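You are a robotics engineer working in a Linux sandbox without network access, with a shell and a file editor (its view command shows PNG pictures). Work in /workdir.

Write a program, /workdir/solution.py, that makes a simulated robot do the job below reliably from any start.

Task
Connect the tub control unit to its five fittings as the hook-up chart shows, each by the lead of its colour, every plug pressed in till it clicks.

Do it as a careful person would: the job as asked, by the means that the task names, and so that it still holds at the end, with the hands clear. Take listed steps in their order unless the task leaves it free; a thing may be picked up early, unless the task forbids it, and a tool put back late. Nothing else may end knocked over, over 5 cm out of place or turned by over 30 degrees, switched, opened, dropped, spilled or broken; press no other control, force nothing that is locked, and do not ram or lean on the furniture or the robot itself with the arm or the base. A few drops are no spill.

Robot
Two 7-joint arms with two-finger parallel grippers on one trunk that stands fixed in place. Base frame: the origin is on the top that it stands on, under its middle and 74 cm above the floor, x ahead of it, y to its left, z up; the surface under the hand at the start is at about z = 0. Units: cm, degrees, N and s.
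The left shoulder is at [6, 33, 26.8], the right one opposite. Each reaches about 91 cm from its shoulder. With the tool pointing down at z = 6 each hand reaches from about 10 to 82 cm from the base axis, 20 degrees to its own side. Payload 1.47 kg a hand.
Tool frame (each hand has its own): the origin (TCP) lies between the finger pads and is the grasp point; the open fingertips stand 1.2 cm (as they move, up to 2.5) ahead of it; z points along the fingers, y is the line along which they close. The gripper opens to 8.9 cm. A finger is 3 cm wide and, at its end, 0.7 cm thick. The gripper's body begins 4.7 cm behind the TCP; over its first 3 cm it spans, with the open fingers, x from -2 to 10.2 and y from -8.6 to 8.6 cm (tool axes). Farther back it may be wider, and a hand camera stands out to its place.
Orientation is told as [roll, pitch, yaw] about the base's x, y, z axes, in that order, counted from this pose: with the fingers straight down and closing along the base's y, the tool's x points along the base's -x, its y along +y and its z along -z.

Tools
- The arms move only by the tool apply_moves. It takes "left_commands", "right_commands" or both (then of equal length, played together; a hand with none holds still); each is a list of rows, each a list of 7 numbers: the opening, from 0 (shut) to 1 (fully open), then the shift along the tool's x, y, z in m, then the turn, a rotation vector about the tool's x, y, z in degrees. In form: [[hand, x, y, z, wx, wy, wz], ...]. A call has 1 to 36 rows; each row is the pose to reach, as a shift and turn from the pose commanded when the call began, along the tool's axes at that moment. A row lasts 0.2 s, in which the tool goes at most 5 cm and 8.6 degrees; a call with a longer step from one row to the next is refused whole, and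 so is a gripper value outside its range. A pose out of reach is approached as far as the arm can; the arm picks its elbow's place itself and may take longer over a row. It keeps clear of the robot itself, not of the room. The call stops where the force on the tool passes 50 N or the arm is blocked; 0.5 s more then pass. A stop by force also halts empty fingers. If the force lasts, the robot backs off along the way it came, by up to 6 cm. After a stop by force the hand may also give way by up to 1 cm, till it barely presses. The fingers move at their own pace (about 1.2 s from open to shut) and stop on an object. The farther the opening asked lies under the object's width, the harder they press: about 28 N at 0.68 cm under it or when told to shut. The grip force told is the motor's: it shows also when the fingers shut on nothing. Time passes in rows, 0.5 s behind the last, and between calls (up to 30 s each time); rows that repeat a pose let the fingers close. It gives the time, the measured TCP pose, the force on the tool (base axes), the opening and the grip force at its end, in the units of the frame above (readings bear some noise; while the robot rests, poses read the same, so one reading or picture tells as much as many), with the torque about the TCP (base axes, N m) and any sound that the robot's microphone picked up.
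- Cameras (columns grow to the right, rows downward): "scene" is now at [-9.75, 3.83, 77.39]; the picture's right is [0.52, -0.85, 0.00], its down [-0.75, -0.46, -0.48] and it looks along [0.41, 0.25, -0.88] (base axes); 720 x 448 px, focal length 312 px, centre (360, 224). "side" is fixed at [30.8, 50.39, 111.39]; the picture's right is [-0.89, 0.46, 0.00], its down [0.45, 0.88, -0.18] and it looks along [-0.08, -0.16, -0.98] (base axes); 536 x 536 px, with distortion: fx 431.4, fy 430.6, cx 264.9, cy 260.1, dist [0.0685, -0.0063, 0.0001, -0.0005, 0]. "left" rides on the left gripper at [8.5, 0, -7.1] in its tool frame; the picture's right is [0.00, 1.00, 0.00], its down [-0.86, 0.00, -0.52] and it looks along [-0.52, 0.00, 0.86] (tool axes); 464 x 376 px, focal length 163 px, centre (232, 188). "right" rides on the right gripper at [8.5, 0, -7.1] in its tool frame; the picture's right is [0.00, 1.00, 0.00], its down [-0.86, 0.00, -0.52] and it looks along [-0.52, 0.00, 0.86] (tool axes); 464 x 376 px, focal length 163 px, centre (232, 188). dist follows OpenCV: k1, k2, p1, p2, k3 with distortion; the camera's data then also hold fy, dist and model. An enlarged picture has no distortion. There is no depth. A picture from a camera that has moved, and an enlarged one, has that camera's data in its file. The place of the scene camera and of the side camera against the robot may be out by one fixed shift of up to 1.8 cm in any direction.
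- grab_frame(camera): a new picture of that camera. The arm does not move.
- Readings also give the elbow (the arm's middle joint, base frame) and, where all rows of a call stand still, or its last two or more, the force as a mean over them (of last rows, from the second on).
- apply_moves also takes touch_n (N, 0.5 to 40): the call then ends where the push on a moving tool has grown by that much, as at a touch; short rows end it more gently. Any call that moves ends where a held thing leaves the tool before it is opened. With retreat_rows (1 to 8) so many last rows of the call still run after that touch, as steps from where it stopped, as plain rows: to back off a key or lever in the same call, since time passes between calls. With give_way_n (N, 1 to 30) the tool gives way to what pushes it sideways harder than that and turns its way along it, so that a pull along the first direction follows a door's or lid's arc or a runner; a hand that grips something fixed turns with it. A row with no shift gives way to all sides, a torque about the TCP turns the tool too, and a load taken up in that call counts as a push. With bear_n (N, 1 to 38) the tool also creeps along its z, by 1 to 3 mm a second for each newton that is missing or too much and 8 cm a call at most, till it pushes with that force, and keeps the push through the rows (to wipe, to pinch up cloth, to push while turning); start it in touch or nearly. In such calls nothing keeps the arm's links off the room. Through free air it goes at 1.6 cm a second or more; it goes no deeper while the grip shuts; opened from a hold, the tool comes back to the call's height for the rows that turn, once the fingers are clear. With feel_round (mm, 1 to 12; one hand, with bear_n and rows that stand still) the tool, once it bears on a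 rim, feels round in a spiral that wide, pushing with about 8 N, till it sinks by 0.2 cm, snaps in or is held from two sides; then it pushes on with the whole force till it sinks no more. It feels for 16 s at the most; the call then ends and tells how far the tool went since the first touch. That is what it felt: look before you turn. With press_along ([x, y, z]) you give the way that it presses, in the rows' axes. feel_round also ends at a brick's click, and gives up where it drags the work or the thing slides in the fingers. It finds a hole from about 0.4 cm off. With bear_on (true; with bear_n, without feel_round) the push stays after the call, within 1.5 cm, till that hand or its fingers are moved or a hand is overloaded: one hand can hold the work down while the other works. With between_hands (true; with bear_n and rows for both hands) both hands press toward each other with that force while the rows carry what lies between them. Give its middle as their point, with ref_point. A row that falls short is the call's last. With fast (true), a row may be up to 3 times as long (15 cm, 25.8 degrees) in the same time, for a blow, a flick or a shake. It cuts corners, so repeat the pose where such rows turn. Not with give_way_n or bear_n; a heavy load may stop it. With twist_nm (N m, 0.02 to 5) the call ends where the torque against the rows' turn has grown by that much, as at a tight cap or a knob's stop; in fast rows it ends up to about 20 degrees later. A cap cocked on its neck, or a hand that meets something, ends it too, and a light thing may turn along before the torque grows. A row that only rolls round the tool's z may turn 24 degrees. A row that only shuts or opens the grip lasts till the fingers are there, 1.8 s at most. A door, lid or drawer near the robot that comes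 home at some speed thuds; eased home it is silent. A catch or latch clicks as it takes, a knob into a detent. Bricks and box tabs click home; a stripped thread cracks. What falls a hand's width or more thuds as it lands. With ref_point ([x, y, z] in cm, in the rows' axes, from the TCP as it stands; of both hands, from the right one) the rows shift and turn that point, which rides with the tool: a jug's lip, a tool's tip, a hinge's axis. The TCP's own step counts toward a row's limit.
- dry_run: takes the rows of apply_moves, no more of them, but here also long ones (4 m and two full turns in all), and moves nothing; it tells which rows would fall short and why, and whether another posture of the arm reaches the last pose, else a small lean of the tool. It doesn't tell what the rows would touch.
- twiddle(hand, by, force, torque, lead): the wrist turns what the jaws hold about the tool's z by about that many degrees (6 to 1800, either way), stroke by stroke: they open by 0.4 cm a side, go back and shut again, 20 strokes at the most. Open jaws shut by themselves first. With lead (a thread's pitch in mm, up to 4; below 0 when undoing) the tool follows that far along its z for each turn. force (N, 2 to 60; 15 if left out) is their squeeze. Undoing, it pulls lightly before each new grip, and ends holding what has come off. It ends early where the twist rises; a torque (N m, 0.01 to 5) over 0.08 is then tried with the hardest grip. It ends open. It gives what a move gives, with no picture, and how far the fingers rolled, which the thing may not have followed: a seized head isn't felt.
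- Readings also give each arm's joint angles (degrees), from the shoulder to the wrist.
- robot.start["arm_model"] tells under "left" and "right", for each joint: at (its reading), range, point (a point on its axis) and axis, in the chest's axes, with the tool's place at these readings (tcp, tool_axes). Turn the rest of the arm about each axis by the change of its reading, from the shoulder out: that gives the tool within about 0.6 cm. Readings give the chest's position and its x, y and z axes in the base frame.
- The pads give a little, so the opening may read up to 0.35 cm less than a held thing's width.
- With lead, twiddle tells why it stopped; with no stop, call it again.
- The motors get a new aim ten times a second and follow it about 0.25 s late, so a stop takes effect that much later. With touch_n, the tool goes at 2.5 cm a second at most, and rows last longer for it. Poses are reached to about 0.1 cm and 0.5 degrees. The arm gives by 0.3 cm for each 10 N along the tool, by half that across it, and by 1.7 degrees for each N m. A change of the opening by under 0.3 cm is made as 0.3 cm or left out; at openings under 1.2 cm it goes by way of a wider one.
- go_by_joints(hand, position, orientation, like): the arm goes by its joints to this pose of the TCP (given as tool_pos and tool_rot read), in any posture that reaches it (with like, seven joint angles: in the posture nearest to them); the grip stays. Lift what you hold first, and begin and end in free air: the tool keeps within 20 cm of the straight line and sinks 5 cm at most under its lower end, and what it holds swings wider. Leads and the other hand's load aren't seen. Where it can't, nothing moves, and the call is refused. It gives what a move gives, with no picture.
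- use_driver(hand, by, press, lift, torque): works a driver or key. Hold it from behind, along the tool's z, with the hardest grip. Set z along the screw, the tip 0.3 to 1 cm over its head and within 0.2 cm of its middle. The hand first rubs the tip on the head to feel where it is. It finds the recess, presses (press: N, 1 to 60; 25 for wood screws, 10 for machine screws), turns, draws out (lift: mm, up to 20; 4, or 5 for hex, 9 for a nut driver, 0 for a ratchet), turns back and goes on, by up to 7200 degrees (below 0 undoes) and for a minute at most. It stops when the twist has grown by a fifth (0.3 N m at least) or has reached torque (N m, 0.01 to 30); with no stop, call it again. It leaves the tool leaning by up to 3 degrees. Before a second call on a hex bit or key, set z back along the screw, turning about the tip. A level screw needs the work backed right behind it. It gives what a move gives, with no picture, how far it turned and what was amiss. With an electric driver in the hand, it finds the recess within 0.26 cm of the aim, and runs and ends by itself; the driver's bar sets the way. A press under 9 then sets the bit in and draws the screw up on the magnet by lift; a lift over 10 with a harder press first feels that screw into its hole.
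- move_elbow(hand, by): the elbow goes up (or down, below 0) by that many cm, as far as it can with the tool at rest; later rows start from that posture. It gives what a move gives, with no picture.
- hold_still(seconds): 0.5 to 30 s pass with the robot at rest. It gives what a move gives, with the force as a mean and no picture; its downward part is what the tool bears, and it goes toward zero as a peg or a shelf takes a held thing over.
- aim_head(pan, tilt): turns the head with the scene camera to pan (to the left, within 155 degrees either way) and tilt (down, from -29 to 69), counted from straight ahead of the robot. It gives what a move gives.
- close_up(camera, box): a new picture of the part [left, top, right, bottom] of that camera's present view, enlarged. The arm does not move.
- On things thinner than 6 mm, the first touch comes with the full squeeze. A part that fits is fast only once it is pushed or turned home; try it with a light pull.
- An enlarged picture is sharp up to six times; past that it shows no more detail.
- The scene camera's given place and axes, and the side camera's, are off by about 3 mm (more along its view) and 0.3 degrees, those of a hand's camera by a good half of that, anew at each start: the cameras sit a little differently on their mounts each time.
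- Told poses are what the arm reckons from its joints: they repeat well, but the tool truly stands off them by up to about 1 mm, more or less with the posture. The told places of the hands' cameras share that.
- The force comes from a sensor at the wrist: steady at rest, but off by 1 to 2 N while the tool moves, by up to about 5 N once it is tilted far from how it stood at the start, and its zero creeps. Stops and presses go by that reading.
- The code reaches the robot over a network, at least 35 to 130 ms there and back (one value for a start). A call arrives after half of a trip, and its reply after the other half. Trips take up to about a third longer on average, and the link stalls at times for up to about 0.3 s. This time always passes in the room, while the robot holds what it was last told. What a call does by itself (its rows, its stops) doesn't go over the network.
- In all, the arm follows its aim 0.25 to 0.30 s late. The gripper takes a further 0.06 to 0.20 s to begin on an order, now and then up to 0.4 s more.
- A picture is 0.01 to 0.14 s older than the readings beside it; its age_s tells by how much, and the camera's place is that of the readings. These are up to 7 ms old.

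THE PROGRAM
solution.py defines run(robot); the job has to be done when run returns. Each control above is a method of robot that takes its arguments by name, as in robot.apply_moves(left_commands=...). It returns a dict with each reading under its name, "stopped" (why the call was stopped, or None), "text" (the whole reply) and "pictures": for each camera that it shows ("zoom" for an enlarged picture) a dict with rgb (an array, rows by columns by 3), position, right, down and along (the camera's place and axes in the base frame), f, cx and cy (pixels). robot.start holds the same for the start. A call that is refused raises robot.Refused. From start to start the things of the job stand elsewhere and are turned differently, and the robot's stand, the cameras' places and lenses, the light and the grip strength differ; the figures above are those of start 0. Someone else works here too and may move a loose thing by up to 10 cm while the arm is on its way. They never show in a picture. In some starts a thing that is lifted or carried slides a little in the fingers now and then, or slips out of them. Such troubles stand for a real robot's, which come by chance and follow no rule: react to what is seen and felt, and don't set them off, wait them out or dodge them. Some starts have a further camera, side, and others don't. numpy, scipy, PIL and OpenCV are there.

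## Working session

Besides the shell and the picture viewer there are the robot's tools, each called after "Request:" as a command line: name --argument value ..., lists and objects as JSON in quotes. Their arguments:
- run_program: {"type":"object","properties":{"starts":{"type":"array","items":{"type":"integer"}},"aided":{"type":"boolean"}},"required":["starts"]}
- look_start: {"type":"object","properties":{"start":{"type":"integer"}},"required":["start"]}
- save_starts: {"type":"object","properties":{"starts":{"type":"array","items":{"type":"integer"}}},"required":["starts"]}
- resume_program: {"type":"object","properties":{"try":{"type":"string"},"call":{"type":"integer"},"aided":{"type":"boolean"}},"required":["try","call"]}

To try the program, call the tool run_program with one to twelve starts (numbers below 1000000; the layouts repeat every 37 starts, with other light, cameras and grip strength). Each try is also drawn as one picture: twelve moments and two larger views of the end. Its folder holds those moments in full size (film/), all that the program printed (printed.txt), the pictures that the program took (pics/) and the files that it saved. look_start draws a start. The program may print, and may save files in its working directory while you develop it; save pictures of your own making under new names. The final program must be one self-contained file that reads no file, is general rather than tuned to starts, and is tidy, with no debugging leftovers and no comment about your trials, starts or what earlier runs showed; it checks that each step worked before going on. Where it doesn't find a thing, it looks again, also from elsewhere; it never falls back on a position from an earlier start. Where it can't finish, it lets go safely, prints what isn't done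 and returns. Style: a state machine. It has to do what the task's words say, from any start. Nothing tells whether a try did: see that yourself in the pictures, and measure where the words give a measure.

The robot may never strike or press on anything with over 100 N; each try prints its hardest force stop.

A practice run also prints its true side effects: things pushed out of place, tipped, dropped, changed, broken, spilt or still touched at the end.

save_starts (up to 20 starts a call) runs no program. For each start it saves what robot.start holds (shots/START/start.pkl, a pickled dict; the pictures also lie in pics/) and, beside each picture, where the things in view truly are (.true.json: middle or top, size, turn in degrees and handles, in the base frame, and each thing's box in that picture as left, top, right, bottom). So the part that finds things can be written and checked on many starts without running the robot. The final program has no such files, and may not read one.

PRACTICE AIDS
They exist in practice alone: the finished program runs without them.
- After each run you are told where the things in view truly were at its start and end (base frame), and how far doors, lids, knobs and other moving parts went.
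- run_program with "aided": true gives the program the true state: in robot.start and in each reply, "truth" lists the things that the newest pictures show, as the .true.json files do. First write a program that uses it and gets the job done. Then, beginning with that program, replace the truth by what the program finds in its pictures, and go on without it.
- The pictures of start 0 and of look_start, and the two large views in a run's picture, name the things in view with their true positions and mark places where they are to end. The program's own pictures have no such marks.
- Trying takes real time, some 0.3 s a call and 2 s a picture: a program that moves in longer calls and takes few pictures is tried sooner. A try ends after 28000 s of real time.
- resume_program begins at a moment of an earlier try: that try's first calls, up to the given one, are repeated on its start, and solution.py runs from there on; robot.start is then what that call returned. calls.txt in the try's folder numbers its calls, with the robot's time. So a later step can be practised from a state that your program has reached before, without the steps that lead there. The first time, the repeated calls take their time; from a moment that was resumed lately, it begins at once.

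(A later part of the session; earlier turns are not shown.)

```bash
cd /workdir && cat dev/job.py
```

```text
import time
from collections import Counter
from contextlib import suppress
from body import *
from room import *

# ---------------------------------------------------------------- the job

# Each hand watches its side of the table from its post, and keeps out of the other's way at its park.
POST = {'left': upright([32, 62, 36], 90), 'right': upright([32, 2, 36], 90)}
PARK = {'left': upright([0, 76, 36], 90), 'right': upright([38, -35, 36], -20)}
OVERVIEW = upright([26, 21, 36], 90, 15)
BOARD_LOOKOUTS = (upright([30, 18, 35], 180), upright([36, 22, 42], 180), upright([28, 10, 40], 90))
CHART_LOOKOUTS = [viewpoint(lens, target, [1, 0, 0]) for lens, target in (
    ([35, 33, 55], [60, 30, 23]), ([30, 24, 52], [60, 18, 20]), ([30, 42, 52], [60, 42, 20]))]
LEAD_LOOKOUTS = [('left', POST['left']), ('right', POST['right']),
                 ('left', upright([50, 52, 36], 90)), ('right', upright([48, 8, 35], 90)),
                 ('right', upright([22, 14, 36], 90)), ('right', upright([38, -22, 36], 90)),
                 ('left', upright([12, 66, 36], 90))]
LAST_LOOKOUTS = [('left', upright([28, 42, 38], 90)), ('right', OVERVIEW)]     # for a lead that has fallen on the board

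# Where a lead's free plug is let hang for each hand to take, where that hand waits, and the side that it comes from.
STATIONS = {'left': np.array([[38, -14, 16.5], [36, -16, 16.5], [35, -19, 16.5], [34, -22, 16.5]]),
            'right': np.array([[35, -7, 13.5], [33, -9, 12.5], [30, -11, 12]])}
WAITS = {'left': upright([30, 12, 38], 70), 'right': PARK['right']}
TAKES_FROM = {'left': 55, 'right': -45}
VIEWS_FROM = {'left': (95, 42), 'right': (-17, -73)}

# The side toward which the gripper leans at each socket, from the row's direction toward up the slope.
LEANS_TO = {1: 90, 2: 65, 3: 80, 4: 94, 5: 60, 'KEYPAD': 0, 'DRAIN': 30, 'LEVEL': 80, 'LIGHT': 75, 'HEAT': 35}
# In this order no plug stands where a hand needs room, and no cord sags over a port that a long pin has to reach.
ORDER = ('DRAIN', 'KEYPAD', 'HEAT', 'LEVEL', 'LIGHT')
SETBACKS_A_LEAD = 15
SETBACKS_IN_A_ROW = 5
MOST_STEPS = 600


def working_hold(lean=40):
    """A plug's pose in the tool frame for plugging in: it leans toward the camera and stands out past the fingers."""
    axis = np.array([np.sin(np.radians(lean)), 0, np.cos(np.radians(lean))])
    point = np.array([0, 0, 0.9])
    front = point + (([1.5, 0, 2.5] - point) @ axis + 0.5) * axis
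    return Pose(front, frame(axis, np.cross([0, 1, 0], axis)))


WORKING_HOLD = working_hold()
QUARTER_TURN = Pose([0, 0, 0], turn(UP, 90))


def tool_for(front, axis, side, hold=WORKING_HOLD):
    """Tool pose that holds a plug there, with the gripper toward the given side of it."""
    return Pose(front, frame(axis, side)) * hold.inverse()


def level_tool(place, side):
    return tool_for(np.array(place, float), -UP, heading(side))


def way_out(tool, socket):
    """Two poses by which open fingers leave a plug that stands in its socket."""
    side = across(-tool.z, socket.z)
    return tool.shifted(1.0 * socket.z + 2 * side), tool.shifted(3.5 * socket.z + 4.5 * side)


class Hold:
    """How a plug sits in a hand: its pose in the tool frame, with y across the fingers."""

    def __init__(self, pose, narrow, meant_to_work=False):
        self.pose, self.narrow = pose, narrow
        self.tries_left = 2 if meant_to_work else 0

    def plug(self, tool):
        return tool * self.pose * QUARTER_TURN if self.narrow else tool * self.pose

    @property
    def working(self):
        """Whether the plug can be pressed in like this: gripped deep enough, with fingers and camera clear."""
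        aside, _, ahead = WORKING_HOLD.local(middle_of(self.pose)) + UP * BODY / 2
        lean = np.degrees(np.arctan2(self.pose.z[0], self.pose.z[2]))
        return self.tries_left > 0 and abs(aside) < 1.0 and -0.3 < ahead < 0.8 and 20 < lean < 47


def in_fingers(tool, plug):
    """A plug's pose in the tool frame, midway between the fingers."""
    inside = tool.inverse() * plug
    return Pose(inside.p * [1, 0, 1], frame(inside.z * [1, 0, 1], np.cross([0, 1, 0], inside.z)))


class Press:
    """A hand's push of a plug into a socket, by feel. It begins at rest, just over the socket."""

    def __init__(self, body, hand, hold, socket, pin):
        self.body, self.hand, self.hold, self.socket, self.pin = body, hand, hold, socket, pin
        self.mouth = 0.8 * pin - 0.15       # a plug that is lower than this has its pin in the hole
        self.at_rest, body.sounds = body.force(hand), []

    clicked = property(lambda self: bool(self.body.sounds))
    place = property(lambda self: self.socket.local(self.hold.plug(self.body.pose(self.hand)).p))
    push = property(lambda self: (self.body.force(self.hand) - self.at_rest) @ self.socket.R)
    entered = property(lambda self: self.clicked or self.place[2] <= self.mouth and np.hypot(*self.place[:2]) < 1.3)

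    def find_hole(self):
        """Sets the pin down, and feels round if it meets the rim. Tells whether it is in."""
        body, hand = self.body, self.hand
        body.attempt(hand, body.pose(hand).shifted((0.4 - self.place[2]) * self.socket.z), step=0.25, touch_n=4)
        body.rest(0.5)
        if self.place[2] < self.pin - 0.2:
            self.sink(self.mouth, 12)
        if not self.entered:
            body.nudge(hand, np.zeros(3), 10, bear_n=8, feel_round=6, press_along=self.hold.pose.z.tolist())
            body.rest(0.5)
            if self.pin < LONG:     # a long pin that is pressed on the rim turns the plug in the fingers
                self.sink(self.mouth, 22)
        return self.entered

    def sink(self, height, most):
        """Creeps on, giving way sideways, till the plug clicks or is that low or takes that many newtons."""
        for _ in range(40):
            if self.clicked or self.place[2] <= height or self.push[2] > most or self.body.state['stopped']:
                return
            stride = 0.35 if 1.0 < self.place[2] < self.pin - 0.35 else 0.2
            self.body.nudge(self.hand, self.socket.R @ [*np.clip(0.022 * self.push[:2], -0.15, 0.15), -stride])

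    def ease(self):
        for _ in range(4):
            if self.push[2] > 5:
                self.body.nudge(self.hand, self.socket.R @ (self.push * [0.015, 0.015, 0.025]))

    def leave(self):
        self.ease()
        self.body.attempt(self.hand, self.body.pose(self.hand).shifted((self.pin + 1.2 - self.place[2]) * self.socket.z),
                          step=0.5)


class Job:
    """A state machine: each state is a method that does one step and names the next state."""

    def __init__(self, robot):
        self.body = Body(robot)
        self.board = self.chart = None
        self.rows, self.todo = [], []       # the chart's rows (colour, port, fitting): all, and those still to do
        self.held = {}                      # hand: its hold on a plug of the present lead
        self.seated = {}                    # socket: the tool pose and the hold with which its plug clicked in
        self.tried_grips, self.misses = [], Counter()
        self.setbacks = self.in_a_row = self.twist = 0

    def run(self, state='survey'):
        for _ in range(MOST_STEPS):
            try:
                following = getattr(self, state)()
                if state not in ('choose', 'recover'):
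                    self.in_a_row = 0
                state = following
            except (Setback, self.body.robot.Refused) as trouble:
                print(f'Setback in "{state}": {trouble}')
                self.setbacks += 1
                self.in_a_row += 1
                if state == 'take':
                    self.twist = wrap(self.twist + getattr(trouble, 'twist', 25), 150)
                state = 'give_up' if state == 'recover' and self.setbacks > SETBACKS_A_LEAD else 'recover'
            if state == 'done':
                break
        self.report()

    def report(self):
        undone = [row for row in self.rows if not {*row[1:]} <= {*self.seated}]
        for colour, port, fitting in undone:
            print(f'Not done: the {colour} lead from port {port} to {fitting}.')
        if not undone:
            print('All five leads are plugged in.' if self.rows else 'Not done: the board or the chart was not made out.')

    colour = property(lambda self: self.todo[0][0])
    port = property(lambda self: self.todo[0][1])
    fitting = property(lambda self: self.todo[0][2])
    plugged = property(lambda self: [name for name in self.todo[0][1:] if name in self.seated])

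    # ------------------------------------------------------------ states

    def survey(self):
        """Finds the board, and with its sockets the mounting errors of both hand cameras."""
        body, sightings = self.body, []
        body.move_both({'left': [POST['left']], 'right': [BOARD_LOOKOUTS[self.setbacks % 3]]})
        guess = search_board(body.look('right'))
        if guess is None:
            raise Setback('the board was not found')
        middle = board_pose(*guess).at([0, 5.4, 0])
        views = {'right': (([0, 0, 0], None), ([2, -19, 32], [0, 1, 0]), ([0, -29, 20], [0, 1, 1])),
                 'left': (([4, 18, 32], [0, 1, 0]), ([12, 8, 30], [1, 0, 0]), ([8, -12, 30], [1, -1, 0]))}
        for hand in ('right', 'left'):
            for offset, side in views[hand]:
                if side:
                    body.move(hand, viewpoint(middle + offset, middle, side), settle=3)
                board = board_pose(*guess)
                points = socket_points(board)
                for group in ([0, 1, 2, 5, 6], [3, 4, 7, 8, 9]):
                    picture = body.look_at(hand, points[group], 12)
                    pixels = [(index, hole_pixel(picture, Pose(points[index], board.R))) for index in group]
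                    sightings += [(hand, picture, index, pixel) for index, pixel in pixels if pixel is not None]
                if len(sightings) >= 4:
                    guess, mounts, misses = fit_board(guess, sightings)
            if hand == 'right':
                body.move(hand, upright([32, -20, 36], 90))
        if len(sightings) < 24 or np.median(misses) > 0.06:
            raise Setback('the sockets were not seen well enough')
        self.board, body.mount, self.setbacks = board_pose(*guess), mounts, 0
        return 'read_chart'

    def read_chart(self):
        """Finds the chart, and reads which lead goes from which port to which fitting."""
        self.body.move('left', CHART_LOOKOUTS[self.setbacks % 3], settle=3)
        chart = locate_chart(self.body.look('left'))
        if chart is None:
            raise Setback('the chart was not found')
        rows = read_rows(self.body.look_at('left', grid(chart, 20, 10, 10), 2), chart)
        if rows is None:
            raise Setback('the chart could not be read')
        self.chart, self.rows, self.setbacks = chart, rows, 0
        self.todo = sorted(rows, key=lambda row: ORDER.index(row[2]))
        return 'choose'

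    def choose(self):
        """Names the next step from what the hands hold and what is plugged in."""
        self.held = {hand: hold for hand, hold in self.held.items() if self.body.holds_plug(hand)}
        if not self.todo:
            return 'finish'
        if len(self.plugged) == 2:
            return 'inspect'
        if self.plugged:
            return 'plug_fitting' if 'right' in self.held and self.held['right'].working else 'unplug'
        if len(self.held) < 2:
            return 'take' if self.held else 'pick'
        return 'plug_port' if all(hold.working for hold in self.held.values()) else 'let_hang'

    def next_lead(self):
        self.todo.pop(0)
        self.tried_grips, self.setbacks, self.twist = [], 0, 0
        return 'choose'

    def pick(self):
        """Lifts the lead by one of its plugs, gripped from above."""
        body = self.body
        for hand in HANDS:
            self.go_to(hand, POST[hand])
        hand, plug, grip = self.find_grip()
        # From the second try on the fingers hug the plug, to get down between it and whatever lies beside it.
        body.grip[hand] = (3.5 if not self.tried_grips else 2.2 if self.colour == FLAT else 2.0) / FULL_OPENING
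        self.tried_grips.append(grip)
        pictures = []
        aside = min((grip.y, -grip.y), key=lambda way: abs(grip.p[0] + 8 * way[0] - 30))
        for place in ([*(grip.p + 8 * aside)[:2], 25], [*grip.p[:2], max(grip.p[2] + 10, 15)]):
            body.move(hand, *([] if pictures else [Pose([*place[:2], 34], grip.R)]), Pose(place, grip.R), settle=3)
            pictures.append(body.look_at(hand, around(middle_of(plug), 3.0), 0))
        fits = [fit_plug(self.colour, pictures, plug_pose(middle_of(plug), axis, plug.y), [0.6, 0.6, 0.6, 12, 12, 8])
                for axis in (plug.z, -plug.z)]
        plug, quality = max(fits, key=lambda fit: fit[1])
        if quality < 0.7:
            raise Setback('the plug is not where it was')
        if middle_of(plug)[2] < RADIUS + 0.7:
            plug = plug_pose(middle_of(plug) * [1, 1, 0] + RADIUS * UP, plug.z * [1, 1, 0], np.cross(UP, plug.z))
        grip = min((option for _, option in self.grips(hand, plug)), key=lambda option: apart(option, grip), default=None)
        if grip is None:
            raise Setback('there is no room round the plug')
        body.move(hand, grip.shifted(3 * UP), step=3.0)
        if not body.attempt(hand, grip, step=1.0, touch_n=6) and apart(body.pose(hand), grip) > 0.7:
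            raise Setback('the fingers met something on the way down')
        body.set_opening(hand, 0)
        if not body.holds_plug(hand):
            raise Setback('the fingers did not close on the plug')
        self.held[hand] = Hold(in_fingers(body.pose(hand), plug), self.is_narrow(hand))
        out = (grip.p - SHOULDER[hand]) * [1, 1, 0]
        top = SHOULDER[hand] * [1, 1, 0] + unit(out) * np.clip(np.linalg.norm(out), 28, 46) + 45 * UP
        body.move(hand, Pose([*grip.p[:2], 28], grip.R), upright(top, figures_of(grip)[5]), step=2.5, smooth=True)
        return 'choose'

    def take(self):
        """Lets the free plug hang at the station and takes it with the other hand, ready for plugging in."""
        body, (holder,) = self.body, self.held
        taker = OTHER[holder]
        self.hang(holder)
        plug = self.see_hanging(taker)
        # A little more lean keeps the gripper off the bowed cord of a long plug, and lets the right arm reach the keypad.
        wanted = working_hold(44 if PIN[self.colour] > LONG or (taker, self.fitting) == ('right', 'KEYPAD') else 40)
        body.grip[taker] = 5 / FULL_OPENING
        *near, grip = self.way_to_take(taker, plug, wanted)
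        body.move(taker, *near)
        body.move(taker, grip, step=1.5, settle=3)
        body.set_opening(taker, 0)
        hold = Hold(wanted, self.is_narrow(taker), True)
        if not body.holds_plug(taker):
            raise Setback('the fingers did not close on the plug')
        if taker == 'right' and hold.narrow:
            raise Setback('the plug was taken by its narrow way', twist=70)
< truncated lines 293-473 >
... planes = [Pose(self.board.at([0, 7, RADIUS - depth]), self.board.R) for depth in (0, SLAB_DEPTH)]
        else:
            masks, extent = colour_masks(picture, self.colour), (36, 32)
            planes = [Pose([*picture.pose.p[:2], RADIUS], np.eye(3))]
        spots = [(*spot, plane) for plane in planes for mask in masks
                 for spot in spot_plugs(picture, mask, plane, *extent, np.arange(0, 360, 12))]
        found = []
        for score, middle, axis, plane in sorted(spots, key=lambda spot: -spot[0]):
            room = distance_to(self.solids(), np.linspace(middle + 0.5 * UP, picture.pose.p, 60))
            new = all(angle(middle - picture.pose.p, middle_of(plug) - picture.pose.p) > 2 for _, plug in found)
            if new and room.min() > -0.5 and (room[0] < 1.8 or not on_board):
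                found.append((score, plug_pose(middle, axis, np.cross(plane.z, axis))))
        return found[:2]

    def grips(self, hand, plug):
        """The ways to grip a lying plug that keep clear of board and chart, each with its merit."""
        points, solids = gripper_points(3.5), self.solids()
        for camera_to_tip in (False, True):
            for lean in (0, 15, 30, 42, -15, -30, -42):
                grip = grip_from_above(plug, camera_to_tip, lean)
                outside = grip.at(points)
                room = distance_to(solids, outside[outside[:, 2] > middle_of(plug)[2] - 0.3]).min()
                roll = abs(wrap(figures_of(grip)[5] - bearing(grip.p - SHOULDER[hand])))
                if room > 0 and roll < 160 and outside[:, 2].min() > -0.3:
                    yield min(room, 2.0) - abs(lean) / 50 - max(roll - 100, 0) / 40, grip

    def find_grip(self):
        """Looks for the lead from one lookout after another. Gives the hand, the plug and the grip to use."""
        body = self.body
        for looker, lookout in LEAD_LOOKOUTS + LAST_LOOKOUTS:
            self.go_to(looker, lookout)
            picture, options = body.look(looker), []
            for score, plug in self.lying_plugs(picture, (looker, lookout) in LAST_LOOKOUTS):
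                hand = 'left' if plug.p[1] > 30 else 'right'
                if hand == looker and score > 0.6:
                    score -= self.clutter(picture, plug)
                    options += [(score + merit - sum(1 / (0.5 + apart(grip, old) / 5) for old in self.tried_grips),
                                 hand, plug, grip) for merit, grip in self.grips(hand, plug)]
            for _, hand, plug, grip in sorted(options, key=lambda option: -option[0])[:8]:
                if body.can_reach(hand, Pose([*grip.p[:2], 34], grip.R), grip):
                    return hand, plug, grip
            self.go_to(looker, POST[looker])
        raise Setback(f'no {self.colour} plug was found within reach')

    def clutter(self, picture, plug):
        """How much of any lead lies where the fingers would go, in square cm."""
        beside = Pose(middle_of(plug), frame(UP, plug.z))
        points = np.concatenate([grid(beside.shifted(side * beside.y), 1.8, 0.6, 0.1) for side in (-1.8, 1.8)])
        leads = np.max([colour_mask(picture, colour) for colour in SHADES], 0)
        return picture.sample(leads.astype(np.float32), points).sum() * 0.1 ** 2

    def is_narrow(self, hand):
        return self.colour == FLAT and self.body.opening(hand) < 1.6

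    # ------------------------------------------------------------ changing holds

    def room_beside_chart(self, tools, opening):
        points = gripper_points(opening)
        return min(distance_to([chart_solid(self.chart)], tool.at(points)).min() for tool in tools)

    def room_beside_holder(self, taker, tool):
        """How far the forearm of a hand at that pose passes from the other hand, seen from above."""
        forearm = np.linspace(tool.at(WRIST), SHOULDER[taker], 40)
        other = self.body.pose(OTHER[taker]).at(gripper_points(2 * RADIUS))
        return np.linalg.norm((other[:, None] - forearm)[..., :2], axis=-1).min()

    def station(self, taker):
        """The first of a hand's stations round which it has room beside the chart."""
        for station in STATIONS[taker]:
            tools = [level_tool(station + [2, 2, -4], side) for side in VIEWS_FROM[taker]]
            tools = [tool.shifted(-back * tool.z) for tool in tools for back in (0, 7, 14)]
            if self.room_beside_chart(tools, FULL_OPENING) > 2:
                break
        return station

    def hanger(self, hand):
        """The pose from which a hand's lead hangs with its free plug at the station, turned well for the other hand."""
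        hold = self.held[hand]
        if hand == 'right':
            side = -35
        elif self.colour == FLAT:
            side = 45 if hold.narrow else -50
        else:
            side = 25 if hold.pose.z[0] > 0 else -50
        tool = upright([0, 0, 0], side + self.twist, 18)
        cord = -tool.R @ hold.pose.z
        return tool.shifted(self.station(OTHER[hand]) - 6.8 * unit(cord * [1, 1, 0]) + (31.5 - 4 * cord[2]) * UP)

    def hang(self, holder):
        """Brings the lead to the station, high over the board, while the other hand keeps away."""
        body, goal = self.body, self.hanger(holder)
        taker, start = OTHER[holder], body.pose(holder)
        if apart(start, goal) < 2:
            return
        self.go_to(taker, WAITS[taker] if taker == 'right' or body.pose(taker).p[1] < 8 else POST[taker])
        way = [Pose([33, start.p[1], 48], start.R)] * int(start.p[2] < 35 and start.p[1] > 0)
        way += [upright([34, 55, 54], 30, 15)] * int(start.p[1] > 45) + [upright([35, 8, 54], -30, 15)] * int(start.p[1] > 15)
        body.move(holder, *way, goal, step=3.0, swing=6.0, smooth=True)
        self.go_to(taker, WAITS[taker])

    def spot_hanging(self, taker, middle):
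        """Where a hand's camera shows the hanging plug, about as far away as the place given: its middle and axis."""
        picture = self.body.look(taker)
        out = unit((picture.pose.p - middle) * [1, 1, 0])
        masks = colour_masks(picture, self.colour)
        planes = [Pose(middle + near * out, frame(out, np.cross(UP, out))) for near in (-4, 0, 4)]
        spots = [spot for plane in planes for mask in masks
                 for spot in spot_plugs(picture, mask, plane, 11, 10, np.arange(-130, -49, 10))]
        if not spots:
            raise Setback('the hanging plug was not seen')
        return max(spots, key=lambda spot: spot[0])[1:]

    def still_view(self, taker, middle):
        """An enlarged picture of the hanging plug once it has stopped swinging, with its middle and axis."""
        for wait in range(7):
            if wait:
                self.body.rest(5)
            seen, axis = self.spot_hanging(taker, middle)
            places = []
            for _ in range(3):
                picture = self.body.look_at(taker, [seen + 4 * UP, seen - 4 * UP])
                points = grid(Pose(seen, picture.pose.R), 2.2, 2.6, 0.03)
                weights = picture.sample(sum(colour_masks(picture, self.colour)).astype(np.float32), points)
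                places.append(np.tensordot(weights, points - seen, 2) / (weights.sum() + 1))
                time.sleep(0.15)
            if np.linalg.norm(np.ptp(places, axis=0)) < 0.08:
                break
        return picture, seen, axis

    def see_hanging(self, taker):
        """The pose of the hanging plug, from two sides."""
        body, holder = self.body, OTHER[taker]
        middle, pictures, rays = self.station(taker), [], []
        body.grip[taker] = 1.0
        for side, back in zip(VIEWS_FROM[taker], (16, 13)):
            tool = level_tool(middle - UP * BODY / 2, side)
            body.move(taker, tool.shifted(-back * tool.z), settle=4)
            picture, middle, axis = self.still_view(taker, middle)
            rays.append((picture.pose.p, unit(middle - picture.pose.p)))
            pictures.append(picture)
        middle = crossing(*rays)
        wide = bearing(body.pose(holder).y) + 90 * self.held[holder].narrow
        for guess in (axis, *(0.8 * heading(way) - UP for way in range(0, 360, 90))):
            fits = [fit_plug(self.colour, pictures, plug_pose(middle, guess, heading(wide + roll)), [1, 1, 1, 25, 25, 20])
                    for roll in ((0, -30, 30) if self.colour == FLAT else (0,))]
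            plug, quality = max(fits, key=lambda fit: fit[1] - abs(wrap(bearing(fit[0].y) - wide, 180)) / 1500)
            if quality >= 0.8:
                return plug
        raise Setback('the hanging plug was not seen well enough')

    def way_to_take(self, taker, plug, wanted):
        """The poses by which a hand comes to the hanging plug.

        It avoids the side to which the tip points: the cord bends back over that side, and the gripper would push it.
        """
        usual = TAKES_FROM[taker]
        sides = [plug.x, -plug.x, plug.y, -plug.y] if self.colour == FLAT else [
            across(heading(usual + off), plug.z) for off in range(-45, 46, 15)]
        sides = [side for side in sides if abs(wrap(bearing(side) - usual)) < 58]
        for side in sorted(sides, key=lambda side: (wrap(bearing(side) - usual) / 45) ** 2 + max(14 * side[2] - 1, 0) ** 2):
            if side[2] > 0.2 and self.twist == 0 and (self.colour != FLAT or taker == 'left'):
                break
            grip = tool_for(plug.p, plug.z, side, wanted)
            way = [grip.shifted(4 * side - 6 * grip.z), grip.shifted(4 * side), grip]
            clear = self.room_beside_chart(way, 5) > 1 and self.room_beside_holder(taker, grip) > 5
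            if clear and self.body.can_reach(taker, *way):
                return way
        raise Setback('the plug hangs awkwardly', twist=45 * np.sign(wrap(bearing(plug.z) - usual)))

    def check_hold(self, hand, hold, doubtful=False):
        """Corrects a hold by what the hand's camera shows, and tells whether it will do for plugging in.

        One view tells well how far the plug has slid along itself, but its depth and its lean only roughly.
        """
        tool = self.body.pose(hand)
        expected = hold.plug(tool)
        picture = self.body.look_at(hand, expected.at([[0, 0, 2.5], [0, 0, -5.5]]), 10)
        leeway = [0.01, 0.8, 0.8, 8, 0.1, 0.1] if hold.narrow else [0.8, 0.01, 0.8, 0.1, 8, 0.1]
        fits = [fit_plug(self.colour, [picture], expected.shifted(ahead * expected.z), leeway) for ahead in (0, -1, 1)]
        plug, quality = max(fits, key=lambda fit: fit[1] - apart(fit[0], expected) / 60)
        seen = in_fingers(tool, plug)
        aside, _, ahead = hold.pose.local(middle_of(seen)) + UP * BODY / 2
        if quality < 0.6 or not self.body.holds_plug(hand):
            hold.tries_left = 0
        elif doubtful or abs(aside) > 0.85 or angle(seen.z, hold.pose.z) > 14:
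            hold.pose = seen
        elif abs(ahead) > 0.25:
            hold.pose = hold.pose.shifted(ahead * hold.pose.z)
        return hold.working

    # ------------------------------------------------------------ plugging in

    def socket(self, name):
        return Pose(self.board.at([*SOCKETS[name], 0]), self.board.R)

    def over(self, hand, name, height):
        """The tool pose that holds a hand's plug with its front face that high over a socket."""
        socket, lean = self.socket(name), LEANS_TO[name]
        if self.colour == FLAT and self.held[hand].narrow != (lean == 90):
            lean += 90
        return tool_for(socket.at([0, 0, height]), -socket.z, socket.R @ heading(lean), self.held[hand].pose)

    def above(self, hand, name):
        """The tool pose from which a plug comes down to a socket; half upright, it keeps the wrist off the shoulder."""
        hold, socket = self.held[hand].pose, self.socket(name)
        side, up = (self.over(hand, name, 0) * hold).x, unit(socket.z + UP)
        return tool_for(socket.p + (PIN[self.colour] + 6) * up, -up, side, hold)

    def beside(self, port):
        """Where the right hand waits with its end of the lead while the left one is at a port."""
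        x, y, _ = self.socket(port).p
        return level_tool([x, y - 16, 19], -60)

    def line_up(self, y):
        """Ways to where both hands hold the lead between them, high enough to pass over the board."""
        return {'left': [level_tool([34, y - 2, 26], 15)], 'right': [level_tool([36, y - 21, 26], -55)]}

    def plug_in(self, hand, name):
        """Finds the hole, presses the plug in till it clicks, and lets go."""
        body, socket, hold, pin = self.body, self.socket(name), self.held[hand], PIN[self.colour]
        if not self.check_hold(hand, hold):
            raise Setback('the plug has slid in the fingers')
        hover, high = self.over(hand, name, pin + 0.9), self.above(hand, name)
        side = across(-hover.z, socket.z)
        # A sweep to and fro just over the socket sheds any cord that has got under the plug. A long pin only pushes
        # such a cord to one side, so after each miss it comes in from another.
        way_in = turn(socket.z, -110 * self.misses[name] * (pin > LONG)) @ side
        body.attempt(hand, hover.shifted(2.2 * way_in), hover.shifted(-1.0 * way_in), step=1.5)
        # A hold is known least well along the camera's view, so the search for the hole goes that way.
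        for aside in (0, 0.6, -0.6):
            body.move(hand, hover.shifted(aside * side), settle=3)
            body.move(hand, hover.shifted(aside * side - 0.3 * socket.z), settle=4)
            press = Press(body, hand, hold, socket, pin)
            if press.find_hole():
                press.sink(-0.45, 40)
                break
            press.leave()
        if not press.clicked:
            press.leave()
            body.move(hand, high, step=2.0)
            self.misses[name] += 1
            hold.tries_left -= 1
            self.check_hold(hand, hold, doubtful=True)
            raise Setback('the plug did not click')
        press.ease()
        self.seated[name] = (body.pose(hand), self.held.pop(hand))
        body.set_opening(hand, 2.8)
        near, clear = way_out(body.pose(hand), socket)
        self.draw_back(hand, near, clear, Pose([*clear.p[:2], 30], high.R))

    def draw_back(self, hand, *way):
        """Draws a hand back gently from among the cords. If one catches on camera or fingers, it slips out of the loop."""
        body = self.body
        for _ in range(5):
            body.attempt(hand, *way, step=1.5, touch_n=6)
            if not body.state['stopped']:
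                return
            tool, pull = body.pose(hand), body.force(hand)
            slack = tool.shifted(2 * unit(pull * [1, 1, 0]))
            out = -tool.x if abs(pull @ tool.z) > abs(pull @ tool.x) else -tool.z
            body.attempt(hand, slack, slack.shifted(7 * out), step=1.5, touch_n=10)
            way = [Pose([*body.pose(hand).p[:2], way[-1].p[2]], way[-1].R)]
        raise Setback('a cord has caught on the hand')
```

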